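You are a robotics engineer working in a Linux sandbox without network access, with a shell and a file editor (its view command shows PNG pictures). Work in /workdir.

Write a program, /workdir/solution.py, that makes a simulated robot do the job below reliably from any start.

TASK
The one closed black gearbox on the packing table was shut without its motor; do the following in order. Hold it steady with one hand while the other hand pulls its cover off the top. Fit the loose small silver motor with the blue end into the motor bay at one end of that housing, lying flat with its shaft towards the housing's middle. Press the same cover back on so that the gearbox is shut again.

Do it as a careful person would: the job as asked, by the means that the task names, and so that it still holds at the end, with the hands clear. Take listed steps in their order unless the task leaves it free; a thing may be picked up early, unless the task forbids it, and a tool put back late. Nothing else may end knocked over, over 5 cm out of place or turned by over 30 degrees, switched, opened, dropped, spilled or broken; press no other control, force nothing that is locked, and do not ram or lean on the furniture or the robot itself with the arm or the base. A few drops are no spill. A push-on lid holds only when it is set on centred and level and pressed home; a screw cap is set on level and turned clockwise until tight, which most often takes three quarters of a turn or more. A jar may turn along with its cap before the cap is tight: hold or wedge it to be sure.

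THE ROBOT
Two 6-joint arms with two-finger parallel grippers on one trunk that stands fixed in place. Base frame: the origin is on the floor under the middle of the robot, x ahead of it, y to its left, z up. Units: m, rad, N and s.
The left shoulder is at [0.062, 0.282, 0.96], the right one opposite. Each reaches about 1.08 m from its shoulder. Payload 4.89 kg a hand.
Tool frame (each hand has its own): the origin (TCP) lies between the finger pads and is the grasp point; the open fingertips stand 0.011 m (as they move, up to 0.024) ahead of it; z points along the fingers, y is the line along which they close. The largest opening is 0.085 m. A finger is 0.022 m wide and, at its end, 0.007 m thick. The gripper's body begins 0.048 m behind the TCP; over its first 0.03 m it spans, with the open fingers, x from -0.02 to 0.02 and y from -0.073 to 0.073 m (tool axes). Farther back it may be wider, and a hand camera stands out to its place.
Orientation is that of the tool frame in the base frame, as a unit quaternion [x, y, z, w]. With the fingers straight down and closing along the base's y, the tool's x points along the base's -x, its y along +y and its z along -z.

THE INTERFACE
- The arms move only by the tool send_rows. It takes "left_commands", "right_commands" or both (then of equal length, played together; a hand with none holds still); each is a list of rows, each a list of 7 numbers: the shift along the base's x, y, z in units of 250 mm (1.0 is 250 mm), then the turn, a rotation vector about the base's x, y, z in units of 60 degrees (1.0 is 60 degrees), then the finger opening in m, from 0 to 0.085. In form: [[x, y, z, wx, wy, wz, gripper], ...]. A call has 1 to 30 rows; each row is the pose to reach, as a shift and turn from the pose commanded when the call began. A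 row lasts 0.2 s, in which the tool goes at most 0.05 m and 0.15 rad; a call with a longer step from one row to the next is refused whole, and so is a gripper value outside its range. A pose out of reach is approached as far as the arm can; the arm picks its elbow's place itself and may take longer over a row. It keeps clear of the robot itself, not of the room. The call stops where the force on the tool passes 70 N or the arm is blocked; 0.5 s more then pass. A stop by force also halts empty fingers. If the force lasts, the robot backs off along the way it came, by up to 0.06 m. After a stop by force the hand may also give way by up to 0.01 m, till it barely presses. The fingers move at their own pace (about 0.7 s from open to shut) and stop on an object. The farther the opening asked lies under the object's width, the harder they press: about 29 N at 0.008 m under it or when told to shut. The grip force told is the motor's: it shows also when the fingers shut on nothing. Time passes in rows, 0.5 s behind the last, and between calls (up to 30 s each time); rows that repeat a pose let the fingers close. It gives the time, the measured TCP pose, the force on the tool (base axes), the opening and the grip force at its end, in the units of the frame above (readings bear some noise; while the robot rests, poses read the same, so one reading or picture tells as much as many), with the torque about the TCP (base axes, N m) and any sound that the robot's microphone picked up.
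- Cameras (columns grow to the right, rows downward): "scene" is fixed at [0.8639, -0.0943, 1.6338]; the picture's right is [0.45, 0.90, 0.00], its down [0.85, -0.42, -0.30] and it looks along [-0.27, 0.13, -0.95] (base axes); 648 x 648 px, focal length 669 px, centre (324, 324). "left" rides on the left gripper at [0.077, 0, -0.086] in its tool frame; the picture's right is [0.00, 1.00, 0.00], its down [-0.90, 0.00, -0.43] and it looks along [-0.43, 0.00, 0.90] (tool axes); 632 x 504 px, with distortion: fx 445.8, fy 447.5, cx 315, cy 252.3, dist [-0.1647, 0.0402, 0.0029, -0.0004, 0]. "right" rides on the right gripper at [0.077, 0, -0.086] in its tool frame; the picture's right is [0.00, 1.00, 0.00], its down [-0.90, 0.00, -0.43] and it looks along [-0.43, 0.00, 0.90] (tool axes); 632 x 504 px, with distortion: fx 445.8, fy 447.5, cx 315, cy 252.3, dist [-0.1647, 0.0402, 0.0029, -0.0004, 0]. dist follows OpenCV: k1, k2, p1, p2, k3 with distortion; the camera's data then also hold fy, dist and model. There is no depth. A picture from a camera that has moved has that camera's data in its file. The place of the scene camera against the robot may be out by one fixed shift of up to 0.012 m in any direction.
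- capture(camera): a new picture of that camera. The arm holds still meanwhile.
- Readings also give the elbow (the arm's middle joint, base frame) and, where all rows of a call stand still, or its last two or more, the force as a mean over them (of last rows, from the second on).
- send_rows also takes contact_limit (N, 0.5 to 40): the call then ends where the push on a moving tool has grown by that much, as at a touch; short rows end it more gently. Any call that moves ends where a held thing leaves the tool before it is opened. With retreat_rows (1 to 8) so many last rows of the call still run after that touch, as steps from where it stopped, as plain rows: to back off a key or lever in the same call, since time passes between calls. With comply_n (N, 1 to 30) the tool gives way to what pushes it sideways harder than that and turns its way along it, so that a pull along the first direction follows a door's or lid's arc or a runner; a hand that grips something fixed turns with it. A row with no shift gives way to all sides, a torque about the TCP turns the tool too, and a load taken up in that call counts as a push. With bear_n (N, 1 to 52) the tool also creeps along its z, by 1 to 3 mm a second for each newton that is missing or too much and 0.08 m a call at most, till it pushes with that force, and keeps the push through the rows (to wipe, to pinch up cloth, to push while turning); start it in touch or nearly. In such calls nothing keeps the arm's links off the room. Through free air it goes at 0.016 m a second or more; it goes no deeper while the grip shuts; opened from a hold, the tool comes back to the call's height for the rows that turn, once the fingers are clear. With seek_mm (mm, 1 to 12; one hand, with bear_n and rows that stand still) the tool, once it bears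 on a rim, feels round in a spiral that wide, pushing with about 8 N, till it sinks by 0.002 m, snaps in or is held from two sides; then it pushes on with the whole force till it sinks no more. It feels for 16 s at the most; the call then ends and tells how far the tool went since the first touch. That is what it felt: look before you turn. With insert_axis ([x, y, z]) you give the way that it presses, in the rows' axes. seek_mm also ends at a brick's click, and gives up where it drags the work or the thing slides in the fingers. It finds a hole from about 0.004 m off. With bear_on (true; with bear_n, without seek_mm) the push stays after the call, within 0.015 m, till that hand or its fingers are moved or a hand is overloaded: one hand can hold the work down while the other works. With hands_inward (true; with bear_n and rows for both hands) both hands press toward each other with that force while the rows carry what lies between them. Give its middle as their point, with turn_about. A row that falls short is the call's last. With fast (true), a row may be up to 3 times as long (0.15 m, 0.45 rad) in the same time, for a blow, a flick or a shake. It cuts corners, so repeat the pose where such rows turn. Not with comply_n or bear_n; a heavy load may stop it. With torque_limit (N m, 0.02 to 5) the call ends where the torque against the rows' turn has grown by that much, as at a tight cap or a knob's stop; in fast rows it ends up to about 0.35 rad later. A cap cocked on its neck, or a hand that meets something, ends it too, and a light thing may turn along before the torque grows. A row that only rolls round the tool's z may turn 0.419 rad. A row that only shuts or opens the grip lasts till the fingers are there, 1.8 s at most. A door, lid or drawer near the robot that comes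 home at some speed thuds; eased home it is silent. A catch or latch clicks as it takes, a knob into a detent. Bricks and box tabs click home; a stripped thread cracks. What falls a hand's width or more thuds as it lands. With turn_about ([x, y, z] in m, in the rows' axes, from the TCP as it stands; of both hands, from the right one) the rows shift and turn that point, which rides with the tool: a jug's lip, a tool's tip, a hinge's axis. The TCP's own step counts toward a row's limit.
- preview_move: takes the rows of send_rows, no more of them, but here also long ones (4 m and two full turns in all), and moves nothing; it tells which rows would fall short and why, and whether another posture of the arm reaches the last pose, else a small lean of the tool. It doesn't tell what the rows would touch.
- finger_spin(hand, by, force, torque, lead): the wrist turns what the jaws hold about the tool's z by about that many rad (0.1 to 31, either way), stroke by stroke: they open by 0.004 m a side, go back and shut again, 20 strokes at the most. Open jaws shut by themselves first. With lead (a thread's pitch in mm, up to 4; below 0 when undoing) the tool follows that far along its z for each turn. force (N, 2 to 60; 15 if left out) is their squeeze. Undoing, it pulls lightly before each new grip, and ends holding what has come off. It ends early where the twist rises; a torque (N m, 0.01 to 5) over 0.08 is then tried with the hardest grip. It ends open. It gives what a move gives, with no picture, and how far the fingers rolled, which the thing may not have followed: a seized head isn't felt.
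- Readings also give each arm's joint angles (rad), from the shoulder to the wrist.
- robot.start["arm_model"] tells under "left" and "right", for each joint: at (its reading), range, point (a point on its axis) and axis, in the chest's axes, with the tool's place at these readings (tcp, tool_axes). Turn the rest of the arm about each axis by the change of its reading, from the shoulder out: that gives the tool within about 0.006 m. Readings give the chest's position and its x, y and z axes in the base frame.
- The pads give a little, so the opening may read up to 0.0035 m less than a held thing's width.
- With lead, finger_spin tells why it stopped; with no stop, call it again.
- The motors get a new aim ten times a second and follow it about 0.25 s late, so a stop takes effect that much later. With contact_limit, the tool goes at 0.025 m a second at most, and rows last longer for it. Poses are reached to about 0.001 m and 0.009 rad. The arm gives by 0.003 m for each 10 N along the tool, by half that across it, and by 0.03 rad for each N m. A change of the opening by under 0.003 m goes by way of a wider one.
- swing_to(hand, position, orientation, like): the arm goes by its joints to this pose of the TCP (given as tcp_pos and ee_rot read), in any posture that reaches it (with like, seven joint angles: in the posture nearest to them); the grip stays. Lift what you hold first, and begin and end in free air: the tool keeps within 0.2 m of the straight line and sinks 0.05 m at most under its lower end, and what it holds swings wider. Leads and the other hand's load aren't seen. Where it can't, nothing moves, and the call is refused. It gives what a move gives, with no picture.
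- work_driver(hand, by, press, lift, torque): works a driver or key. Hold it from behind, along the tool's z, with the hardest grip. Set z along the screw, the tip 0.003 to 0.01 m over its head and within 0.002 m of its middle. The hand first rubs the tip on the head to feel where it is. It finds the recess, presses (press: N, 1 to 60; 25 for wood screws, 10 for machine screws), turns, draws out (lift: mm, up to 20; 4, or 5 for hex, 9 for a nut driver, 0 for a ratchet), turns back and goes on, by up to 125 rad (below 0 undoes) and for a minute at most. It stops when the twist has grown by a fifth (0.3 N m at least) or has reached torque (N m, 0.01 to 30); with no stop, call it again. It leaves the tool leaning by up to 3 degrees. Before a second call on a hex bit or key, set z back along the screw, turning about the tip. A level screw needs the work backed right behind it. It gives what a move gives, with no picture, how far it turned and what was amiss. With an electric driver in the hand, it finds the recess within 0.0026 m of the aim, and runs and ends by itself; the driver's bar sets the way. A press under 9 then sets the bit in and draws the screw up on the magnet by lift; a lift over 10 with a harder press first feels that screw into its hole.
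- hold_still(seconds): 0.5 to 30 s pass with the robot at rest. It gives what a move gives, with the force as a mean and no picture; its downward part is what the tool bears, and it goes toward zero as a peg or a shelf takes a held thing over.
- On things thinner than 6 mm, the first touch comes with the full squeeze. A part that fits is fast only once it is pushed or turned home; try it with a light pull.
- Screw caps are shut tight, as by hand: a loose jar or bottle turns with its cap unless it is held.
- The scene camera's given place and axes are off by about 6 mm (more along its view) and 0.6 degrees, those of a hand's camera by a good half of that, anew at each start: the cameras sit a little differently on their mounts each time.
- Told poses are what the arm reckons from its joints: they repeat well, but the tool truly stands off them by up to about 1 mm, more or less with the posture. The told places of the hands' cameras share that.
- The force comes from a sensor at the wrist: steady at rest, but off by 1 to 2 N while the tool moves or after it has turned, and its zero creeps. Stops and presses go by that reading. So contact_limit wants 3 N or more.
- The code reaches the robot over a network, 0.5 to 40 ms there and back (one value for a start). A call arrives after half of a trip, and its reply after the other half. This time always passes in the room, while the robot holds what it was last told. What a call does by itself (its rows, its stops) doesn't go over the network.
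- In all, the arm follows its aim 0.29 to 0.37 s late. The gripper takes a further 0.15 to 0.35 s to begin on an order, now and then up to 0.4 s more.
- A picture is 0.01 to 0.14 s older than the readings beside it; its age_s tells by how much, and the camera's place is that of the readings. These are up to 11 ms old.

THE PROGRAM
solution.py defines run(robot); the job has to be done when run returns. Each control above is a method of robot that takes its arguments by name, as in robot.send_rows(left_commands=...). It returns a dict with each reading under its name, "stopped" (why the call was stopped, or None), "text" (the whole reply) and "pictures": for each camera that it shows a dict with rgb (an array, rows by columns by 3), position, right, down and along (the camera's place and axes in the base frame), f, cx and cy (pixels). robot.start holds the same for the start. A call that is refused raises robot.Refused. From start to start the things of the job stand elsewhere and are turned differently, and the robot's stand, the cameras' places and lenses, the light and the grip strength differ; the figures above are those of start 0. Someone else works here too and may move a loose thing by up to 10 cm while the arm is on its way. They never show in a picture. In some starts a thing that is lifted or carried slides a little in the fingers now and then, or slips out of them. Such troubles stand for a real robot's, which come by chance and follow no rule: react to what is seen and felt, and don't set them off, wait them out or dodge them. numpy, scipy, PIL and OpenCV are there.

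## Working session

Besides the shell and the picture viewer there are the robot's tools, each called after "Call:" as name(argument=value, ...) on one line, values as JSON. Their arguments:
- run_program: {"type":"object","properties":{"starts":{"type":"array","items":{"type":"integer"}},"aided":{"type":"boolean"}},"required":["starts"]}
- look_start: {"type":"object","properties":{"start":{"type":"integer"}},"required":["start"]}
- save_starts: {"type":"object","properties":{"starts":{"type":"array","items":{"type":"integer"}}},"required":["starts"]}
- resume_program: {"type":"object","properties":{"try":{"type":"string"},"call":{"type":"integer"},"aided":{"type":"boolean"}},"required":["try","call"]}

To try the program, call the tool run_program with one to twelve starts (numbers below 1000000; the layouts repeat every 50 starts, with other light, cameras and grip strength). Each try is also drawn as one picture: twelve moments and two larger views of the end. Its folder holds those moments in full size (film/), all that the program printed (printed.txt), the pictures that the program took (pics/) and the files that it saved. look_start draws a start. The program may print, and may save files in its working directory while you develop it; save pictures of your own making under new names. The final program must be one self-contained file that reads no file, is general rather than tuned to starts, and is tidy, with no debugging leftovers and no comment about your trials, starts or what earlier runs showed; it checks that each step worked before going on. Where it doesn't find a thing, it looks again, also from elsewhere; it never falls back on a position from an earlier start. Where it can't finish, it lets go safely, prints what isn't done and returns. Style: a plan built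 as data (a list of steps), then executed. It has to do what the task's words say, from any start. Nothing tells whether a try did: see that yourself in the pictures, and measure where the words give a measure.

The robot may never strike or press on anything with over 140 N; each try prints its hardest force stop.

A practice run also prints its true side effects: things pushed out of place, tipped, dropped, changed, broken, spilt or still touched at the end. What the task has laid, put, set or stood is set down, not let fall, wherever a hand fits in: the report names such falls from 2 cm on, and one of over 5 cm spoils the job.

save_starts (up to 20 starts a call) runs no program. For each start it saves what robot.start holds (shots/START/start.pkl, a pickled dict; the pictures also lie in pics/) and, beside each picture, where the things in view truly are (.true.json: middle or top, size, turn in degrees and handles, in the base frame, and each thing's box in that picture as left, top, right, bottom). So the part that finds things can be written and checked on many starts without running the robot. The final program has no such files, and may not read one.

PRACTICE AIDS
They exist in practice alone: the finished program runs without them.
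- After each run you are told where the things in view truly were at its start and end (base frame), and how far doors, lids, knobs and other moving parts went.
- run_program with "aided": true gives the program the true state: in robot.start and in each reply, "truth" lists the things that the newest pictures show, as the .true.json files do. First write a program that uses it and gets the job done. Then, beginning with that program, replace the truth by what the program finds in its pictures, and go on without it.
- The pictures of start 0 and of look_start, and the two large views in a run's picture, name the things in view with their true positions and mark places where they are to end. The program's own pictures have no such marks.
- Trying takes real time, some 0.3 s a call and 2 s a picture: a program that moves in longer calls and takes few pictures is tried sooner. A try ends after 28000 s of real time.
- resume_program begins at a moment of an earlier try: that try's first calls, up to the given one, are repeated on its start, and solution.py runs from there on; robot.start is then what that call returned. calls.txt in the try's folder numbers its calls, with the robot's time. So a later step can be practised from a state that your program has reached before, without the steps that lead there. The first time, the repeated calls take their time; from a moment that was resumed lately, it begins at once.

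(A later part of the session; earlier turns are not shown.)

```bash
cd /workdir && ls && cat build.sh && wc -l src/*.py && cat src/p1_head.py
```

```text
bak
build.sh
crop.py
dev
lay.py
pics
runs
shots
solution.py
src
start0
#!/bin/bash
# build.sh [final]
cd /workdir
if [ "$1" = final ]; then cat src/p[1-4]_*.py | grep -v 'if DEBUG' > solution.py; else cat src/p[1-4]_*.py src/dbg.py > solution.py; fi
python3 -c "import ast;ast.parse(open('solution.py').read())" && wc -l solution.py
   53 src/dbg.py
  114 src/p1_head.py
  276 src/p2_vision.py
  277 src/p3_arm.py
  697 src/p4_job.py
 1417 total
"""Open the closed gearbox, fit the loose motor, and press the cover back on.

The two halves of the gearbox are flush and only a centimetre high, so fingers
coming from above cannot hold one half without the other. The right hand
therefore lets the narrow end stand out over the table's side edge, where the
left hand holds the housing like a vise. The right hand does the work and at
last puts the gearbox back where it stood.
"""
from collections import namedtuple
from itertools import islice

import cv2
import numpy as np
from scipy.ndimage import gaussian_filter1d, map_coordinates
from scipy.spatial.transform import Rotation

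MM = 0.001
UP = np.array([0.0, 0.0, 1.0])


class Trouble(Exception):
    """A step did not go as planned."""


# ---------------------------------------------------------------- geometry

def unit(vector):
    return vector / np.linalg.norm(vector)


def heading(angle):
    return np.array([np.cos(angle), np.sin(angle), 0.0])


def wrap(angle):
    return (angle + np.pi) % (2 * np.pi) - np.pi


def turn(rotation_vector):
    return Rotation.from_rotvec(rotation_vector).as_matrix()


def turn_between(start, end):
    return Rotation.from_matrix(end @ start.T).as_rotvec()


def frame(z, y):
    return np.column_stack([np.cross(y, z), y, z])


def aim(yaw, tilt=0.0):
    """Tool axes: fingers down, leaning by tilt towards yaw, where the camera looks."""
    ahead = heading(yaw)
    return frame(ahead * np.sin(tilt) - UP * np.cos(tilt), np.cross(UP, ahead))


class Place(namedtuple("Place", "point yaw")):
    """Where a part lies: the middle of its underside, and the way that it points."""

    def at(self, along=0.0, across=0.0, up=0.0):
        return self.carry(np.array([along, across, up]))

    def carry(self, points):
        return self.point + points @ turn(UP * self.yaw).T

    def local(self, points):
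        return (points - self.point) @ turn(UP * self.yaw)

    def shifted(self, along=0.0, across=0.0, up=0.0):
        return Place(self.at(along, across, up), self.yaw)

    def distance(self, other):
        return np.linalg.norm((self.point - other.point)[:2])


# ---------------------------------------------------------------- the parts

def block(xs, ys, zs):
    return np.array([(x, y, z) for x in xs for y in ys for z in zs], float) * MM


def barrel(xs, radius, middle, flat):
    """A lying cylinder, cut flat at the given distance above and below its axis."""
    angles = np.linspace(0, 2 * np.pi, 36, endpoint=False)
    return np.array([(x, radius * np.cos(a), middle + np.clip(radius * np.sin(a), -flat, flat))
                     for x in xs for a in angles]) * MM


def shell(height):
    """The gearbox's outline: a wide part with the motor bay, then a narrow part."""
    return [block((-57, 20), (-13, 13), (0, height)), block((20, 57), (-10, 10), (0, height))]


class Part:
    """A part's shape as convex pieces. Its x runs from the wide or blue end to the other.

    The face is what stands out in a picture: of a glossy part whose sides mirror the table,
    only the top.
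    """

    def __init__(self, name, pieces, glossy):
        self.name, self.pieces = name, pieces
        self.corners = np.vstack(pieces)
        self.height = self.corners[:, 2].max()
        self.face = [piece[piece[:, 2] > 0] for piece in pieces] if glossy else pieces


GEARBOX = Part("gearbox", shell(21), glossy=True)
HOUSING = Part("housing", shell(11), glossy=True)
COVER = Part("cover", shell(10), glossy=True)
MOTOR = Part("motor", [barrel((-12.4, 12.4), 9.8, 7.5, 7.7), barrel((12, 19.5), 3.3, 7.5, 3.3)],
             glossy=False)
BLUE_END = barrel((-12.4, -6.5), 9.5, 7.5, 7.5)
CAN = barrel((-6.5, 12.4), 9.5, 7.5, 7.5)
```

```bash
cd /workdir && cat src/p2_vision.py
```

```text
# ---------------------------------------------------------------- vision

def tip_reach(opening):
    """How far the fingertips stand ahead of the tool's origin."""
    return np.interp(opening, [0.0, 0.03, 0.045, 0.06, 0.075, 0.085],
                     [0.0237, 0.0237, 0.0223, 0.0195, 0.015, 0.011])


def finger_pads(opening):
    gap, tip = opening / 2 / MM, tip_reach(opening) / MM
    return [block((-11, 11), (side * gap, side * (gap + 7)), (tip - 37, tip)) for side in (-1, 1)]


def finger_shapes(opening):
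    """Generous outlines of both fingers with their links, in the tool frame."""
    gap, tip = opening / 2 / MM, tip_reach(opening) / MM
    shapes = []
    for side in (-1, 1):
        shapes.append(block((-12, 12), (side * (gap - 1), side * (gap + 16)), (tip - 40, tip + 1)))
        shapes.append(block((-20, 20), (side * (gap + 3), side * (gap + 50)), (-60, tip - 30)))
    return shapes


class View:
    """A picture, its camera, and how much each pixel looks like bare table or like blue."""

    def __init__(self, picture, hand=None):
        self.position = np.array(picture["position"], float)
        axes = np.column_stack([picture["right"], picture["down"], picture["along"]])
        self.axes = Rotation.from_matrix(axes).as_matrix()
        self.focal = np.array([picture["f"], picture.get("fy", picture["f"])])
        self.centre = np.array([picture["cx"], picture["cy"]])
        self.distortion = picture.get("dist", (0, 0, 0, 0, 0))
        self.rgb = np.asarray(picture["rgb"])
        smooth = cv2.GaussianBlur(self.rgb.astype(np.float32), (0, 0), 0.7) + 4
        red, green, blue = cv2.split(smooth)
        warmth = np.log(red / blue)
        lit = red > 0.5 * np.percentile(red, 90)
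        wood = lit & (warmth > np.percentile(warmth[lit], 92) - 0.15)
        tone = red - 0.62 * np.exp(np.median(warmth[wood])) * blue
        self.wood = np.clip(tone / np.median(tone[wood]), -0.2, 1.5).astype(np.float32)
        self.tint = np.clip(1 + (warmth - np.median(warmth[wood])) / 0.35, 0, 1.2)
        self.blue = np.clip((np.log(blue / np.maximum(red, green)) - 0.2) / 0.3, 0, 1)
        self.seen = np.ones(red.shape, np.float32)
        if hand is not None:
            self.position += hand.axes @ hand.camera_shift
            for shape in finger_shapes(hand.opening):
                self.hide(hand.point + shape @ hand.axes.T)

    def project(self, points):
        local = (points - self.position) @ self.axes
        x, y = np.moveaxis(local[..., :2] / np.maximum(local[..., 2:], 1e-3), -1, 0)
        k1, k2, p1, p2, k3 = self.distortion
        r = np.minimum(x * x + y * y, 2.0)
        radial = 1 + r * (k1 + r * (k2 + r * k3))
        bent = np.stack([x * radial + 2 * p1 * x * y + p2 * (r + 2 * x * x),
                         y * radial + 2 * p2 * x * y + p1 * (r + 2 * y * y)], -1)
        return bent * self.focal + self.centre

    def hull(self, points):
        return cv2.convexHull(self.project(points).astype(np.float32))

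    def hide(self, points):
        cv2.fillConvexPoly(self.seen, np.round(self.hull(points)).astype(np.int32), 0)

    def keep_to(self, table):
        """Hide all but the table's top, the one background that the parts stand out from."""
        rows, columns = np.indices(self.seen.shape, np.float32)
        matrix = np.array([[self.focal[0], 0, self.centre[0]], [0, self.focal[1], self.centre[1]], [0, 0, 1]])
        rays = cv2.undistortPoints(np.dstack([columns, rows]).reshape(-1, 1, 2), matrix,
                                   np.array(self.distortion, float))
        rays = np.dstack([rays.reshape(*rows.shape, 2), np.ones(rows.shape)]) @ self.axes.T
        lengths = (table.corner.point[2] - self.position[2]) / np.minimum(rays[..., 2:], -1e-3)
        self.seen *= table.holds(self.position + rays * lengths, 2 * MM)
        return self

    @staticmethod
    def read(image, pixels):
        return map_coordinates(image, [pixels[..., 1], pixels[..., 0]], order=1)

    def flatten(self, image, points):
        """The image's values at a grid of points in the room."""
        return cv2.remap(image, self.project(points).astype(np.float32), None, cv2.INTER_LINEAR)

    def cue(self, part):
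        """Silver stands out from the table by its tint alone, black also by its darkness."""
        return self.tint if part is MOTOR else self.wood

    def outline(self, pieces):
        """Points on the silhouette of convex pieces, with outward normals in the picture."""
        hulls = [self.hull(piece) for piece in pieces]
        points, normals = [], []
        for piece in pieces:
            pixels = self.project(piece).astype(np.float32)
            ring = cv2.convexHull(pixels, returnPoints=False)[:, 0]
            lengths = np.linalg.norm(pixels[np.roll(ring, -1)] - pixels[ring], axis=1)
            ends = np.cumsum(lengths)
            for mark in np.arange(0.5, ends[-1], 2.0):
                edge = np.searchsorted(ends, mark)
                a, b = ring[edge], ring[(edge + 1) % len(ring)]
                point = piece[b] + (piece[a] - piece[b]) * (ends[edge] - mark) / lengths[edge]
                dx, dy = (pixels[b] - pixels[a]) / lengths[edge]
                points.append(point)
                normals.append((dy, -dx))
        points, normals = np.array(points), np.array(normals)
        probes = self.project(points) + 2.5 * normals
        keep = [all(cv2.pointPolygonTest(hull, tuple(probe), False) < 0 for hull in hulls)
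                for probe in probes]
        return points[keep], normals[keep]

    def edges(self, image, pixels, normals, reach):
        """Along each normal, the offset and strength of the best step from part to table."""
        steps = np.arange(-reach - 2, reach + 2.01, 0.5)
        lines = pixels[:, None] + normals[:, None] * steps[:, None]
        slope = gaussian_filter1d(self.read(image, lines), 1.6, order=1, mode="nearest")
        best = 4 + np.argmax((slope * np.exp(-0.5 * (steps / reach) ** 2))[:, 4:-4], axis=1)
        before, peak, after = (slope[np.arange(len(best)), best + k] for k in (-1, 0, 1))
        fine = np.clip((before - after) / np.minimum(2 * (before - 2 * peak + after), -1e-6), -1, 1)
        visible = self.read(self.seen, lines).min(axis=1) > 0.99
        return steps[best] + 0.5 * fine, np.clip(peak / 0.05, 0, 1) ** 2, visible

    def fit(self, image, pieces, placed, start, spread, reaches, usable=None):
        """Move the pieces until their silhouette lies on the picture's edges.

        placed(points, values) puts model points into the room. Returns the values, the
        share of the visible silhouette that lies on an edge, and the share that is visible.
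        """
        values, spread = np.array(start, float), np.array(spread, float)
        for reach in reaches:
            origin = placed(np.zeros(3), values)
            axes = placed(np.eye(3), values) - origin
            points, normals = self.outline([placed(piece, values) for piece in pieces])
            points = (points - origin) @ axes.T
            if usable is not None:
                points, normals = points[usable(points)], normals[usable(points)]
            pixels = self.project(placed(points, values))
            offsets, strength, visible = self.edges(image, pixels, normals, reach)
            moves = [self.project(placed(points, values + nudge)) - pixels
                     for nudge in np.diag(spread) * 1e-3]
            slopes = np.column_stack([(move * normals).sum(1) * 1e3 for move in moves])
            change = np.zeros(len(values))
            for _ in range(4):
                misfit = offsets - slopes @ change
                weights = strength * visible / (1 + (misfit / (0.4 * reach)) ** 2)
                normal = slopes.T * weights
                change = np.linalg.solve(normal @ slopes + np.eye(len(values)), normal @ offsets)
            values += change * spread
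        on_edge = (np.abs(misfit) < 1.5) & (strength > 0.3) & visible
        return values, on_edge.sum() / max(visible.sum(), 1), visible.mean()

    def fit_part(self, part, guess, usable=None, doubt=2 * MM):
        """Refine the place of a part that lies flat at the guess's height."""
        def placed(points, values):
            return Place(np.array([values[0], values[1], guess.point[2]]), values[2]).carry(points)

        scale = self.focal[0] / np.linalg.norm(guess.point - self.position)
        wide = max(2.5, doubt * scale)
        (x, y, yaw), match, share = self.fit(
            self.cue(part), part.face, placed, [*guess.point[:2], guess.yaw], [0.01, 0.01, 0.3],
            [wide, wide, max(2.5, wide / 2), 2.5, 2.5], usable)
        return Place(np.array([x, y, guess.point[2]]), yaw), match, share

    def matches(self, part, middle, radius, cell, allowed):
        """Places near middle where the part's shape fits a top view of the table, best first."""
        size = int((part.pieces[1][:, 0].max() + 0.02 + 2 * part.height) / cell)
        span = np.arange(-size - int(radius / cell), size + int(radius / cell) + 1) * cell
        grid = middle + np.stack([*np.meshgrid(span, span), np.zeros((len(span),) * 2)], -1)
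        seen = self.flatten(self.seen, grid)
        bare = (np.clip(2 * self.flatten(self.cue(part), grid) - 0.5, 0, 1) - 0.5) * seen
        blue = self.flatten(self.blue, grid) * seen
        eye = self.position - middle

        def stencil(pieces, yaw):
            image = np.zeros((2 * size + 1,) * 2, np.uint8)
            for piece in pieces:
                rays = piece @ turn(UP * yaw).T - eye
                corners = ((eye - rays * eye[2] / rays[:, 2:])[:, :2] / cell + size) * 16
                cv2.fillConvexPoly(image, cv2.convexHull(corners.astype(np.int32)), 1, shift=4)
            return image

        def mean(image, mask):
            return cv2.filter2D(image, -1, (mask / max(np.abs(mask).sum(), 1)).astype(np.float32))

        best, best_yaw = np.full(bare.shape, -9.0), np.zeros(bare.shape)
        for yaw in np.radians(np.arange(0, 360, 7.5)):
            inside = stencil(part.pieces, yaw)
            gap = cv2.distanceTransform(1 - inside, cv2.DIST_L2, 5) * cell
            around = (gap > cell) & (gap < 0.004 + 2 * cell)
            score = 2 * mean(bare, around - inside.astype(float))
            if part is MOTOR:
                end = stencil([BLUE_END], yaw)
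                if heading(yaw) @ eye > 0:
                    end &= 1 - stencil([CAN], yaw)
                score += 0.5 * (mean(blue, end) - mean(blue, inside - end))
            best_yaw[score > best] = yaw
            best = np.maximum(best, score)
        best[~allowed(grid) | (np.linalg.norm(grid - middle, axis=-1) > radius)] = -9
        while best.max() > 0.3:
            row, column = np.unravel_index(np.argmax(best), best.shape)
            yield Place(grid[row, column], best_yaw[row, column]), best[row, column]
            cv2.circle(best, (int(column), int(row)), int(0.03 / cell), -9, -1)

    def shows_blue(self, place):
        middle = BLUE_END.mean(axis=0)
        pixels = self.project(place.carry(0.85 * BLUE_END + 0.15 * middle))
        return self.read(self.blue, pixels).mean() > 0.1

    def blue_spot(self, middle, radius, allowed):
        """Where the motor's blue end is, however the motor lies, or None."""
        span = np.arange(-radius, radius, MM)
        grid = middle + np.stack([*np.meshgrid(span, span), np.full((len(span),) * 2, 0.012)], -1)
        blue = cv2.GaussianBlur(self.flatten(self.blue * self.seen, grid), (0, 0), 4) * allowed(grid)
        if DEBUG: print('   blue', blue.max().round(2), grid[np.unravel_index(np.argmax(blue), blue.shape)])
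        if blue.max() < 0.15:
            return None
        return grid[np.unravel_index(np.argmax(blue), blue.shape)] - UP * 0.012

    def find(self, part, middle, radius, table, allowed):
        """The part's place, or None if nothing in the picture fits it well."""
        def fit_on_table(guess):
            return self.fit_part(part, guess, lambda points: table.holds(guess.carry(points), 4 * MM),
                                 2 * MM if part is MOTOR else 4 * MM)

        self.keep_to(table)
        for rough, _ in islice(self.matches(part, middle, radius, 2.5 * MM, allowed), 3):
            for guess, likeness in self.matches(part, rough.point, 0.012, 1.0 * MM, allowed):
                if part is MOTOR:
                    place, match, share = fit_on_table(guess)
                    good = likeness > 0.8 and share > 0.5 and self.shows_blue(place)
                else:
                    fits = [fit_on_table(Place(guess.point, guess.yaw + flip)) for flip in (0.0, np.pi)]
                    place, match, share = max(fits, key=lambda fit: fit[1])
                    good = match > 0.8 and share > 0.65
                if DEBUG: print('   cand', part.name, place.point.round(4), round(np.degrees(place.yaw), 1), 'like %.2f %.2f match %.2f share %.2f' % (_, likeness, match, share), good)
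                if good and allowed(place.point[None]):
                    return place
        return None

    def fit_wide_end(self, part, guess):
        """The place of a gearbox half by its wide part alone, and how well that matches."""
        return self.fit_part(part, guess, lambda points: points[:, 0] < 0.01, 4 * MM)[:2]

    def fit_held(self, part, hand, offset):
        """Where a gearbox half truly hangs in an upright hand that took it at this offset.

        Returns the tool's offset and tilt against the part, and how well that matches.
        """
        def placed(points, values):
            hanging = points @ turn((0, values[3], values[4])).T + values[:3]
            return hand.point + (hanging - offset) @ aim(0.0) @ hand.axes.T

        values, match, _ = self.fit(self.wood, part.face, placed, np.zeros(5),
                                    [0.01, 0.001, 0.005, 0.2, 0.02], [40, 25, 12, 6, 3, 3],
                                    lambda points: points[:, 0] < -0.015)
        if DEBUG: print('   held', (values * [1000, 1000, 1000, 57.3, 57.3]).round(1), round(match, 2))
        return (offset - values[:3] * (1, 0, 1)) @ turn((0, values[3], 0)), values[3], match

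    def camera_error(self, hand):
        """How far the camera sits off its nominal mount, from where the finger pads appear."""
        gap, tip = hand.opening / 2, tip_reach(hand.opening)

        def placed(points, shift):
            return hand.point + (points - shift) @ hand.axes.T

        def usable(points):
            x, y, z = points.T
            inner = np.abs(y) < gap + 0.2 * MM
            at_tip = z > tip - 0.2 * MM
            return np.where(at_tip, np.where(inner, np.abs(x) < 7 * MM, np.abs(y) < gap + 5 * MM),
                            inner & (np.abs(z - tip + 14 * MM) < 10 * MM))

        shift, match, _ = self.fit(self.wood, finger_pads(hand.opening), placed, np.zeros(3),
                                   [0.01] * 3, [40, 25, 12, 6, 3, 3], usable)
        return shift, match
```

```bash
cd /workdir && cat src/p3_arm.py
```

```text
# ---------------------------------------------------------------- arms

SHOULDERS = {"left": np.array([0.06, 0.42, 0.96]), "right": np.array([0.06, -0.42, 0.96])}
UPPER_ARM, FOREARM, WRIST_OFFSET, WRIST_LINK, HAND_LENGTH = 0.425, 0.3922, 0.1333, 0.0997, 0.242
JOINTS_LOW = np.array([-2.9, -1.6, 0.12, -1.1, -2.9, -2.98])
JOINTS_HIGH = np.array([2.9, 1.9, 2.85, 4.7, 2.9, 2.98])
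CAMERA_BEHIND = 0.077


def joint_angles(side, point, axes, flip=1):
    """The six joint angles for a tool pose with the elbow up, or None if out of reach."""
    mirror = np.array([1.0, 1.0 if side == "left" else -1.0, 1.0])
    x, z = axes[:, 0] * mirror, axes[:, 2] * mirror
    wrist = (point - SHOULDERS[side]) * mirror - HAND_LENGTH * z
    pan = np.arctan2(-wrist[1], wrist[0]) - np.arcsin(min(1, WRIST_OFFSET / np.hypot(*wrist[:2])))
    outward = heading(-pan)
    normal = np.cross(UP, outward)
    link = flip * unit(np.cross(z, normal))
    reach, rise = (wrist - WRIST_LINK * link) @ np.column_stack([outward, UP])
    cosine = (reach ** 2 + rise ** 2 - UPPER_ARM ** 2 - FOREARM ** 2) / (2 * UPPER_ARM * FOREARM)
    if abs(cosine) > 1:
        return None
    elbow = np.arccos(cosine)
    lift = np.arctan2(reach, rise) - np.arctan2(FOREARM * np.sin(elbow), UPPER_ARM + FOREARM * cosine)
    pitch = wrap(lift + elbow - np.arctan2(-link[2], link @ outward) - 1.8) + 1.8
    angles = np.array([pan, lift, elbow, pitch, flip * np.arccos(np.clip(-z @ normal, -1, 1)),
                       np.arctan2(x @ np.cross(z, link), -x @ link)])
    return angles if np.all((angles > JOINTS_LOW) & (angles < JOINTS_HIGH)) else None


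def hand_spheres(opening):
    """Spheres (x, y, z, radius) in the tool frame that enclose the hand and its camera."""
    gap, tip = opening / 2 / MM, tip_reach(opening) / MM
    spheres = [(0, 0, z, 42) for z in (-85, -110, -135, -160)] + [(0, 0, z, 62) for z in (-205, -245)]
    for side in (-1, 1):
        spheres += [(x, side * (gap + 3.5), tip - 5, 5.5) for x in (-7, 0, 7)]
        spheres += [(0, side * (gap + 5), tip - 18, 12), (0, side * (gap + 10), tip - 42, 18),
                    (0, side * (gap / 2 + 38), -60, 19), (80, side * 8, -96, 23)]
        spheres += [(-42, side * 13, z, 16) for z in (-88, -106)]
    return np.array(spheres) * MM


class Pose(namedtuple("Pose", "point yaw tilt")):
    """A pose of the working hand, whose fingers always close along a level line."""

    @property
    def axes(self):
        return aim(self.yaw, self.tilt)

    @property
    def joints(self):
        return joint_angles("right", self.point, self.axes)

    def moved(self, shift):
        return self._replace(point=self.point + shift)

    def backed(self, distance):
        return self.moved(-distance * self.axes[:, 2])

    def line_to(self, goal):
        """Poses on the way to the goal, turning the way round that the wrist can."""
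        short = wrap(goal.yaw - self.yaw)
        for swing in (short, short - np.sign(short) * 2 * np.pi):
            shift, lean = goal.point - self.point, goal.tilt - self.tilt
            count = int(max(np.linalg.norm(shift) / 0.03, np.hypot(swing, lean) / 0.12)) + 1
            poses = [Pose(self.point + t * shift, self.yaw + t * swing, self.tilt + t * lean)
                     for t in np.arange(1, count + 1) / count]
            joints = [pose.joints for pose in poses]
            if all(q is not None for q in joints) and np.all(np.abs(np.diff(joints, axis=0)) < 0.8):
                return poses
        return None


class Grip(namedtuple("Grip", "twist tilt along tips contact opening")):
    """How a part is held: the hand's twist and tilt against it, the place along it, the
    heights of the fingertips and of the contact over its underside, and the opening before."""

    def pose(self, place):
        yaw, slope, rise = place.yaw + self.twist, np.tan(self.tilt), self.contact - self.tips
        far = min(rise / max(slope, 1e-6), 0.022 / np.cos(self.tilt) - rise * slope)
        corner = place.at(self.along, up=self.tips) - heading(yaw) * (far - rise * slope) / 2
        return Pose(corner - aim(yaw, self.tilt) @ (0.011, 0, tip_reach(0)), yaw, self.tilt)


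class Hand:
    """One arm: its readings, the pose that it was last told, and its moves."""

    def __init__(self, robot, side, readings):
        self.robot, self.side, self.readings = robot, side, readings
        self.camera_shift = np.zeros(3)
        self.told = (self.point, self.axes)
        self.grip = min(self.opening, 0.085)
        self.view = None

    @property
    def point(self):
        return np.array(self.readings[self.side + "_tcp_pos"])

    @property
    def axes(self):
        return Rotation.from_quat(self.readings[self.side + "_ee_rot"]).as_matrix()

    @property
    def opening(self):
        return self.readings[self.side + "_gripper_width"]

    @property
    def force(self):
        return np.array(self.readings[self.side + "_ft_force"])

    @property
    def pose(self):
        point, axes = self.told
        yaw = np.arctan2(-axes[0, 1], axes[1, 1])
        return Pose(point, yaw, np.arctan2(axes[:, 2] @ heading(yaw), -axes[2, 2]))

    def follow(self, path, **limits):
        """Go through (point, axes) pairs. Returns whether the arm stopped on the way."""
        for first in range(0, len(path), 30):
            chunk = path[first:first + 30]
            rows = [[*((point - self.told[0]) / 0.25),
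                     *(turn_between(self.told[1], axes) / (np.pi / 3)), self.grip]
                    for point, axes in chunk]
            reply = self.robot.send_rows(**{self.side + "_commands": rows}, **limits)
            self.readings.update(reply)
            if DEBUG: dbg_reply(self, reply)
            if reply["stopped"] or "out of reach" in reply["text"]:
                self.told = (self.point, self.axes)
                return True
            self.told = chunk[-1]
        return False

    def move(self, point, axes=None, step=0.03, rest=1, **limits):
        """Go straight to a pose. Returns whether the arm stopped on the way."""
        start, start_axes = self.told
        twist = np.zeros(3) if axes is None else turn_between(start_axes, axes)
        count = int(max(np.linalg.norm(point - start) / step, np.linalg.norm(twist) / 0.12)) + 1
        path = [(start + t * (point - start), turn(t * twist) @ start_axes)
                for t in np.arange(1, count + 1) / count]
        return self.follow(path + path[-1:] * rest, **limits)

    def shift(self, vector, **options):
        return self.move(self.told[0] + vector, **options)

    def go(self, point, axes=None, step=0.03):
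        """Go straight through free air."""
        if self.move(point, axes, step) or np.linalg.norm(self.point - point) > 0.008:
            raise Trouble(f"the {self.side} hand was stopped on its way")

    def settle(self, point, axes):
        """Go to a pose through free air, and correct what the servos leave over."""
        self.go(point, axes, step=0.015)
        for _ in range(3):
            if np.linalg.norm(self.point - point) < 0.5 * MM:
                break
            self.told = (self.point, self.axes)
            self.move(point, axes, rest=2)

    def feel(self, vector):
        """Creep along the vector. Returns whether something was touched."""
        return self.shift(vector, step=1.0 * MM, rest=0, contact_limit=4)

        """Open or shut the fingers and wait for them. Returns the opening reached."""
        self.grip = opening
        for _ in range(4):
            before = self.opening
            self.follow([self.told] * 3)
            if abs(self.opening - opening) < 1.5 * MM:
                break
            if self.readings[self.side + "_grasp_force"] > 15 and self.opening <= before + MM:
                break
        return self.opening

    def swing(self, point, axes, angles):
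        """Go by the joints to a pose, in the posture nearest to the given angles."""
        reply = self.robot.swing_to(hand=self.side, position=list(point),
                                    orientation=list(Rotation.from_matrix(axes).as_quat()),
                                    like=list(np.insert(angles, 2, 0.0)))
        self.readings.update(reply)
        self.told = (self.point, self.axes)
        if reply["stopped"] or np.linalg.norm(self.point - point) > 0.01:
            raise Trouble(f"the {self.side} arm could not change its posture")

    def picture(self):
        reply = self.robot.capture(camera=self.side)
        self.readings.update(reply)
        if DEBUG: dbg_picture(self, reply)
        return reply["pictures"][self.side]

    def look(self):
        self.view = View(self.picture(), self)
        return self.view


# ---------------------------------------------------------------- the table

class Table:
    """The table's front left corner, and a map of where its top is bare.

    The corner's x runs from the front edge to the back, its y out over the left edge.
    """

    CELL = 0.003
    ORIGIN = np.array([0.0, -0.9])
    USUAL_HEIGHT = 0.76
    TALLEST = 0.32
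    OVERHANG = 0.018

    def __init__(self, view):
        x, y = np.meshgrid(np.arange(0, 1.5, self.CELL), np.arange(0, 1.8, self.CELL))
        self.grid = np.stack([x + self.ORIGIN[0], y + self.ORIGIN[1],
                              np.full(x.shape, self.USUAL_HEIGHT)], -1)
        self.bare = np.zeros(x.shape, bool)
        self.corner = self.find_corner(view)
        self.add(view)

    def surface(self, view):
        """Where the view shows bare table, and where it shows something else."""
        seen = view.flatten(view.seen, self.grid) > 0.99
        wood = (view.flatten(view.wood, self.grid) > 0.4) & (view.flatten(view.tint, self.grid) > 0.4)
        return seen & wood, seen & ~wood

    def find_corner(self, view):
        bare, other = self.surface(view)
        bare = cv2.morphologyEx(bare.astype(np.uint8), cv2.MORPH_OPEN, np.ones((5, 5), np.uint8))
        count, labels, stats, _ = cv2.connectedComponentsWithStats(bare)
        if count < 2:
            raise Trouble("the table is not in view")
        top = labels == 1 + np.argmax(stats[1:, cv2.CC_STAT_AREA])
        rim = self.grid[top & (cv2.dilate(other.astype(np.uint8), np.ones((3, 3), np.uint8)) > 0)]

        def edges(yaw):
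            depth, across, _ = (rim @ turn(UP * yaw)).T
            front, side = depth < np.percentile(depth, 1) + 0.005, across > np.percentile(across, 99) - 0.005
            return front.sum(), side.sum(), np.median(depth[front]), np.median(across[side])

        yaw = max(np.radians(np.arange(-10, 80, 0.25)), key=lambda angle: sum(edges(angle)[:2]))
        on_front, on_side, depth, across = edges(yaw)
        if min(on_front, on_side) * self.CELL < 0.15:
            raise Trouble("the table's front and left edges are not both in view")
        return Place(turn(UP * yaw) @ (depth, across, self.USUAL_HEIGHT), yaw)

    def add(self, view):
        """Enter a view into the map. Whatever is large and not seen to be bare may be tall."""
        self.bare |= self.surface(view)[0]
        taken = (~self.bare & self.holds(self.grid, 0.025)).astype(np.uint8)
        patch = (self.grid[:31, :31] - self.grid[15, 15]) @ turn(UP * self.corner.yaw)
        square = (np.abs(patch).max(axis=-1) < 0.03).astype(np.uint8)
        tall = cv2.morphologyEx(taken, cv2.MORPH_OPEN, square)
        self.distances = cv2.distanceTransform(1 - tall, cv2.DIST_L2, 5) * self.CELL

    def holds(self, points, margin=0.0):
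        local = self.corner.local(points)
        return (local[..., 0] > margin) & (local[..., 1] < -margin)

    def room(self, points):
        """The level distance from each point to the nearest tall thing."""
        return View.read(self.distances, (points[..., :2] - self.ORIGIN) / self.CELL)

    def clearance(self, centres, radii):
        """The gap between spheres and the tall things, which may jut out over the table."""
        heights = centres[:, 2] - self.corner.point[2]
        beside = np.maximum(self.room(centres) - np.clip(heights / 2, 0, self.OVERHANG), 0)
        return np.min(np.hypot(beside, np.maximum(heights - self.TALLEST, 0)) - radii)

    def bare_spot(self, near):
        """The middle of a hand's breadth of bare table close to the given point."""
        free = cv2.distanceTransform(self.bare.astype(np.uint8), cv2.DIST_L2, 5) * self.CELL
        worth = 4 * np.minimum(free, 0.085) - np.linalg.norm(self.grid - near, axis=-1)
        return self.grid[np.unravel_index(np.argmax(worth), worth.shape)].copy()

    def set_height(self, height):
        self.grid[..., 2] = height
        self.corner = self.corner.shifted(up=height - self.corner.point[2])
```

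```bash
cd /workdir && sed -n 1,400p src/p4_job.py
```

```text
# ---------------------------------------------------------------- the job

ATTEMPTS = 6
HOVER = 0.05             # the hand waits and looks this far back from a grip
CARRY_HEIGHT = 0.027     # a carried part passes over all the others
OVERHANG_START = 0.020   # along the gearbox: from here on it stands out over the edge
VISE_TIPS = 0.025        # along the gearbox: how far the holding fingers reach
VISE_TOP = 0.0085        # their upper edge stays under the seam between housing and cover
VISE_BACK = 0.04         # from this far back they are clear of the housing
SEAT = (-0.0418, 0.0, 0.0024)   # the fitted motor's place in the housing

GEARBOX_GRIPS = [Grip(twist, tilt, -0.01, 0.003, 0.012, 0.05)
                 for twist in (0, np.pi) for tilt in np.radians([0, 8, 16, 24, 32])]
LOOSE_COVER_GRIPS = [Grip(twist, tilt, along, 0.0015, 0.008, 0.04)
                     for twist in (0, np.pi) for tilt in np.radians([0, 15, 30])
                     for along in (-0.005, -0.045)]
LOOSE_MOTOR_GRIPS = [Grip(twist, tilt, 0.003 * abs(np.sin(twist)), 0.002, 0.0075,
                          0.038 + 0.016 * abs(np.sin(twist)))
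                     for twist in np.radians(np.arange(-180, 180, 10))
                     for tilt in np.radians([0, 10, 20, 30, 35, 40])]
PRESSING_GRIPS = [Grip(twist, tilt, 0.0, 0.038, 0.04, 0.0)
                  for twist in np.radians([0, 90, 180, -90]) for tilt in np.radians([0, 15, 30])]
PULLING_GRIP = Grip(0, 0, 0.038, 0.0015, 0.006, 0.045)
FITTING_GRIP = Grip(0, 0, 0.002, 0.0055, 0.0075, 0.04)
LIFTING_OUT_GRIP = Grip(0, 0, -0.002, 0.0095, 0.011, 0.04)
CLOSING_GRIP = Grip(0, 0, 0.0, 0.0015, 0.006, 0.047)

Hold = namedtuple("Hold", "part grip width origin")


class Job:
    """What is known of the table and the parts, and the ways of handling them."""

    def __init__(self, robot):
        readings = dict(robot.start)
        self.left, self.right = Hand(robot, "left", readings), Hand(robot, "right", readings)
        self.table = None
        self.site = None     # where the gearbox is worked on
        self.home = None     # where it stood before
        self.places = {}     # where each part that lies on the table was last seen
        self.held = None     # what the right hand holds
        self.motor_fitted = False
        self.mishaps = 0

    @property
    def clamped(self):
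        """The housing counts as a part of its own while the left hand holds it."""
        return HOUSING in self.places

    # ---- keeping clear of things

    def gap(self, centres, radii, ignore):
        """The gap between spheres and the tall things, the other parts and the left hand."""
        gaps = [self.table.clearance(centres, radii)]
        for part, place in self.places.items():
            if part is not ignore:
                local = place.local(centres)
                nearest = np.clip(local, part.corners.min(axis=0), part.corners.max(axis=0))
                gaps.append(np.min(np.linalg.norm(local - nearest, axis=1) - radii))
        vise = hand_spheres(self.left.opening)
        others = self.left.point + vise[:, :3] @ self.left.axes.T
        distances = np.linalg.norm(centres[:, None] - others, axis=2) - vise[:, 3]
        return min(*gaps, np.min(distances.min(axis=1) - radii))

    def clearance(self, pose, opening, ignore=None):
        """The gap between the right hand, with what it holds, and everything else."""
        spheres = hand_spheres(opening)
        gap = self.gap(pose.point + spheres[:, :3] @ pose.axes.T, spheres[:, 3], ignore)
        if self.held:
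            corners = self.held_place(pose).carry(self.held.part.corners)
            gap = min(gap, self.table.clearance(corners, 0.0))
        return gap

    def elbow_room(self, part, place):
        """The gap between a part at this place and everything else, the table's edges too."""
        corners = place.carry(part.corners)
        depth, across, _ = self.table.corner.local(place.point)
        return min(self.gap(corners, 0.0, part), depth - 0.04, -across - 0.04)

    def route(self, start, goal, opening):
        """Poses from start to goal, if need be by way of the table's free front strip."""
        def in_front(pose):
            depth = self.table.corner.local(pose.point)[0]
            return pose.moved(-heading(self.table.corner.yaw) * max(depth - 0.1, 0.0))

        ends = min(self.clearance(start, opening), self.clearance(goal, opening))
        best, best_gap = None, min(ends - MM, 0.002)
        for vias in ([], [in_front(start)], [in_front(goal)], [in_front(start), in_front(goal)]):
            legs = [a.line_to(b) for a, b in zip([start] + vias, vias + [goal])]
            if None not in legs:
                poses = sum(legs, [])
                gap = min(self.clearance(pose, opening) for pose in poses)
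                if gap > min(ends - MM, 0.02):
                    return poses
                if gap > best_gap:
                    best, best_gap = poses, gap
        return best

    def travel(self, goal):
        """Take the right hand to a pose, and stop there."""
        poses = self.route(self.right.pose, goal, self.right.grip)
        if poses is None:
            raise Trouble("there is no free way for the right hand")
        stopped = self.right.follow([(pose.point, pose.axes) for pose in poses + poses[-1:]])
        self.check_hold()
        if stopped or np.linalg.norm(self.right.point - goal.point) > 0.008:
            raise Trouble("the right hand was stopped on its way")

    def rise(self, height):
        """Go straight up until the right hand is this high over the table."""
        missing = self.table.corner.point[2] + height - self.right.told[0][2]
        if missing > 0:
            self.travel(self.right.pose.moved(UP * missing))

    def within_reach(self, pose):
        """The pose, drawn towards the shoulder until the arm reaches it easily."""
        inward = unit((SHOULDERS["right"] - pose.point) * (1, 1, 0))
        for pull in np.arange(0, 0.3, 0.01):
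            joints = pose.moved(inward * pull).joints
            if joints is not None and joints[2] > 0.35:
                return pose.moved(inward * pull)
        raise Trouble("a viewpoint is out of reach")

    # ---- finding the parts

    def near_housing(self, points, margin):
        if not self.clamped:
            return np.zeros(points.shape[:-1], bool)
        local = np.abs(self.places[HOUSING].local(points))
        return np.all(local[..., :2] < HOUSING.corners.max(axis=0)[:2] + margin, axis=-1)

    def on_open_table(self, points):
        reached = np.linalg.norm((points - SHOULDERS["right"])[..., :2], axis=-1) < 1.12
        return (reached & self.table.holds(points) & (self.table.room(points) > 0)
                & ~self.near_housing(points, 5 * MM))

    def spot(self, view, part, middle, radius):
        return view.find(part, middle, radius, self.table, self.on_open_table)

    def overviews(self):
        """Views of the whole table, from one place after another."""
        corner = self.table.corner
        self.right.set_grip(0.085)
        for depth, across in ((0.02, -0.2), (0.02, -0.45), (0.02, -0.68),
                              (0.1, -0.55), (0.1, -0.32), (0.1, -0.1)):
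            self.travel(self.within_reach(Pose(corner.at(depth, across, 0.3), corner.yaw, 0.15)))
            view = self.right.look()
            self.table.add(view)
            yield view, corner.at(0.2, across)

    def search(self, part):
        """Look all over the table. A motor that shows only its blue end is first upset."""
        blue = None
        for view, middle in self.overviews():
            place = self.spot(view, part, middle, 0.35)
            if place is not None:
                return place
            if part is MOTOR and blue is None:
                blue = view.blue_spot(middle, 0.2, self.on_open_table)
        if blue is not None:
            self.drag(MOTOR, Place(blue, self.site.yaw))
            raise Trouble("the motor did not lie flat on the table")
        raise Trouble(f"the {part.name} is nowhere to be seen")

    def look_for(self, part):
        """See where a part lies: from here if it is near its last place, else from elsewhere."""
        last = self.places.pop(part, None)
        place = None
        if last is not None:
            place = self.spot(self.right.look(), part, last.point, 0.13)
        self.places[part] = place or self.search(part)
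        if DEBUG: dbg_place(self, part, self.places[part])
        return self.places[part]

    def look_down_on(self, place):
        """A view from straight above the wide end of a gearbox half."""
        wide_end = GEARBOX.corners[:, 0].min()
        self.travel(Pose(place.at(wide_end + CAMERA_BEHIND, 0, 0.065), place.yaw, 0))
        return self.right.look().keep_to(self.table)

    def measure(self, part):
        """The exact place of the gearbox or of one of its halves."""
        for _ in range(3):
            guess = self.places[part]
            place, match = self.look_down_on(guess).fit_wide_end(part, guess)
            if DEBUG: print('   measure', part.name, round(match, 2)); dbg_place(self, part, place)
            if match < 0.7:
                break
            self.places[part] = place
            if place.distance(guess) < 2.5 * MM:
                return place
        raise Trouble(f"the {part.name} is not seen where it was")

    # ---- picking and placing

    def held_place(self, pose):
        """Where the held part is when the hand is at this pose."""
        upright = Place(np.zeros(3), pose.yaw - self.held.grip.twist)
        return Place(pose.point - self.held.grip.pose(upright).point, upright.yaw)

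    def plan_grip(self, part, grips, targets):
        """The easiest grip that can take the part from its place to one of the targets."""
        def strain(pose, opening):
            joints = [pose.joints, pose.backed(HOVER).joints, pose.moved(UP * CARRY_HEIGHT).joints]
            gap = min(self.clearance(at, opening, part) for at in (pose, pose.backed(HOVER)))
            if gap < 3 * MM or any(q is None for q in joints):
                return np.inf
            return 1.5 * max(0, 0.5 - joints[0][2]) + 40 * max(0, 0.015 - gap)

        def cost(grip):
            skew = abs(wrap(4 * grip.twist)) / 4
            awkward = grip.tilt + 2 * skew + 0.6 * abs(np.sin(grip.twist)) + 0.02 * abs(grip.twist)
            return awkward + strain(grip.pose(self.places[part]), grip.opening)

        for effort, grip in sorted((cost(grip), grip) for grip in grips):
            if effort == np.inf:
                break
            start = grip.pose(self.places[part]).moved(UP * CARRY_HEIGHT)
            for target in targets:
                goal = grip.pose(target)
                if strain(goal, grip.opening) < 0.5 and self.route(
                        start, goal.moved(UP * CARRY_HEIGHT), grip.opening):
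                    return grip, target
        return None

    def approach(self, part, grips, targets):
        """Hover over a part and look, until it is seen lying still under the hand.

        Returns a grip and a target, or None if no grip will do where the part lies.
        """
        for _ in range(ATTEMPTS):
            if part not in self.places:
                self.look_for(part)
            expected, plan = self.places[part], self.plan_grip(part, grips, targets)
            if plan is None:
                return None
            self.right.set_grip(plan[0].opening)
            self.travel(plan[0].pose(expected).backed(HOVER))
            hovering = self.right.point
            seen = self.look_for(part)
            if (seen.distance(expected) < 0.01 and abs(wrap(seen.yaw - expected.yaw)) < 0.2
                    and np.linalg.norm(self.right.point - hovering) < MM):
                return self.plan_grip(part, [plan[0]], targets) or self.plan_grip(part, grips, targets)
        raise Trouble(f"the {part.name} is not seen at one place twice")

    def grasp(self, part, grip, place, width=None):
        """Go down on a part and shut the fingers on it."""
        pose = grip.pose(place)
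        self.right.set_grip(grip.opening)
        self.travel(pose.backed(HOVER * 0.7))
        if self.right.move(pose.point, pose.axes, step=0.005, contact_limit=8):
            raise Trouble(f"the fingers touched something beside the {part.name}")
        self.right.settle(pose.point, pose.axes)
        opening = self.right.set_grip(0.0)
        if DEBUG: print('   grasp', part.name, np.round(grip, 3), opening, 'err', (self.right.point - pose.point).round(4))
        if opening < 0.012 or (width is not None and abs(opening - width) > 3 * MM):
            raise Trouble(f"the fingers did not close on the {part.name} as they should")
        self.held = Hold(part, grip, opening, place)
        self.places.pop(part, None)

    def check_hold(self):
        if self.held and self.right.opening < 0.012:
            raise Trouble(f"the {self.held.part.name} slipped out of the fingers")

    def carry(self, target):
        """Take the held part to a point above the target."""
        goal = self.held.grip.pose(target)
        self.rise(goal.point[2] - target.point[2] + CARRY_HEIGHT)
        if DEBUG: dbg_fault(self, target)
        self.travel(goal.moved(UP * CARRY_HEIGHT))

    def set_down(self, expect_room=True):
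        """Lower the held part until something bears it, let go, and draw back."""
        def height():
            pose = self.right.pose._replace(point=self.right.point)
            return self.table.corner.local(self.held_place(pose).point)[2]

        if not self.right.shift(-UP * (height() - 2 * MM), step=0.004, rest=0, contact_limit=5):
            self.right.feel(-UP * 5 * MM)
        if DEBUG: print('   down', self.held.part.name, round(height() * 1000, 1))
        self.check_hold()
        if expect_room and not self.motor_fitted and height() > 0.012:
            self.places.pop(MOTOR, None)
            raise Trouble(f"something lies where the {self.held.part.name} was to go")
        self.release()

    def release(self, opening=None):
        """Open the fingers, note that what they held lies under them, and draw back."""
        if self.held:
            place = self.held_place(self.right.pose)
            self.places[self.held.part] = place.shifted(up=-self.table.corner.local(place.point)[2])
            opening, self.held = opening or self.held.grip.opening, None
        self.right.set_grip(opening)
        pose = self.right.pose
        height = self.table.corner.local(pose.point)[2]
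        self.right.go(pose.backed(np.clip(0.085 - height, 0.0, HOVER)).point, step=0.015)

    def recover(self):
        """After a mishap: take back what is still held, and get the open hand up and clear."""
        if self.held and self.right.set_grip(0.0) > 0.012:
            self.carry(self.held.origin)
            self.set_down(expect_room=False)
        elif self.table is not None:
            self.release(max(self.right.grip, 0.04))

    def let_go(self):
        """Put down what is held where it is, and open both hands."""
        if self.held and self.right.opening > 0.012:
            self.set_down(expect_room=False)
        self.right.set_grip(max(self.right.grip, 0.04))
        if self.clamped:
            self.unclamp()

    def drag(self, part, place):
        """Press on a part with the shut fingertips, and slide it to where it has more room."""
        def room(shift):
            return sum(self.elbow_room(part, Place(place.point + share * shift, place.yaw))
                       for share in (0.5, 1.0))

        self.places[part] = place
        shifts = sorted((0.05 * heading(angle) for angle in np.radians(np.arange(0, 360, 30))),
                        key=room, reverse=True)
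        plan = self.plan_grip(part, PRESSING_GRIPS,
                              [Place(place.point + shift, place.yaw) for shift in shifts[:3]])
        if plan is None:
            raise Trouble(f"the {part.name} lies out of reach")
        grip, target = plan
        self.rise(0.085)
        self.right.set_grip(0.0)
        self.travel(grip.pose(place).backed(HOVER / 2))
        self.travel(grip.pose(place))
        touched = self.right.feel(-UP * 0.032)
        if DEBUG: print('   drag', part.name, touched, self.right.point, self.right.force, target.point - place.point)
        if touched:
            self.right.shift(target.point - place.point, step=0.004, contact_limit=15)
            self.places[part] = target
        if DEBUG: print('   dragged', self.right.point, self.right.force)
        self.rise(0.085)
        self.right.set_grip(0.05)
        if DEBUG: dbg_truth(self, 'after drag')

    def relocate(self, part, grips, targets, tolerance):
        """Move a part across the table, and see that it lies at the target."""
        plan = self.approach(part, grips, targets)
        if plan is None:
            self.drag(part, self.search(part))
            raise Trouble(f"the {part.name} could not be gripped where it lay")
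        grip, target = plan
        self.grasp(part, grip, self.places[part], None if part is MOTOR else 0.026)
        if part is GEARBOX and self.home is None:
            self.home = self.held.origin
        self.carry(target)
        self.right.settle(*self.right.told)
        self.set_down()
        place = self.look_for(part)
        if place.distance(target) > tolerance or (
                part is not MOTOR and abs(wrap(place.yaw - target.yaw)) > 10 * tolerance):
            raise Trouble(f"the {part.name} did not come to lie where it should")

    def free_spots(self, part):
        """Places near the work site where a part is easy to grip, the handiest first."""
        corner = self.table.corner
        spots = [corner.at(depth, across)
                 for across in (-0.21, -0.25, -0.29, -0.33, -0.37) for depth in (0.14, 0.1, 0.18)]
        others = [place for other, place in self.places.items() if other is not part]
        free = [spot for spot in spots
                if all(np.abs(place.local(spot)[:2] / (0.125, 0.08)).max() > 1 for place in others)]
        twists = np.radians([0, -30, 30, -60, -90, 60, -120, -150, 90, 180, 120, 150])
        return [Place(spot, self.site.yaw + twist) for spot in free[:3] for twist in twists]

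    def stage(self, part):
        grips = LOOSE_MOTOR_GRIPS if part is MOTOR else LOOSE_COVER_GRIPS
        self.relocate(part, grips, self.free_spots(part), 0.04)

    def fetch(self, part, grip, target, width):
        """Pick a part up with the given grip, if need be by way of a handier place."""
        if self.approach(part, [grip], [target]) is None:
            self.stage(part)
            if self.approach(part, [grip], [target]) is None:
                raise Trouble(f"the {part.name} cannot be gripped as it has to be")
        self.grasp(part, grip, self.places[part], width)

    # ---- the holding hand

    def vise_pose(self, place, back=0.0, up=0.0):
        """The left hand lies level and points at the housing's narrow end, its camera on top."""
        edge = -self.table.corner.local(place.point)[1]
        tips = max(VISE_TIPS, edge + 4 * MM)
        ahead = heading(place.yaw)
        return (place.at(tips + tip_reach(0) + back, 0, VISE_TOP - 0.011 + up),
                frame(-ahead, np.cross(UP, ahead)))

    def unclamp(self):
        self.left.set_grip(0.045)
        if self.clamped:
            self.places[GEARBOX] = self.places.pop(HOUSING)
        self.left.go(*self.vise_pose(self.site, back=VISE_BACK), step=0.01)
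```

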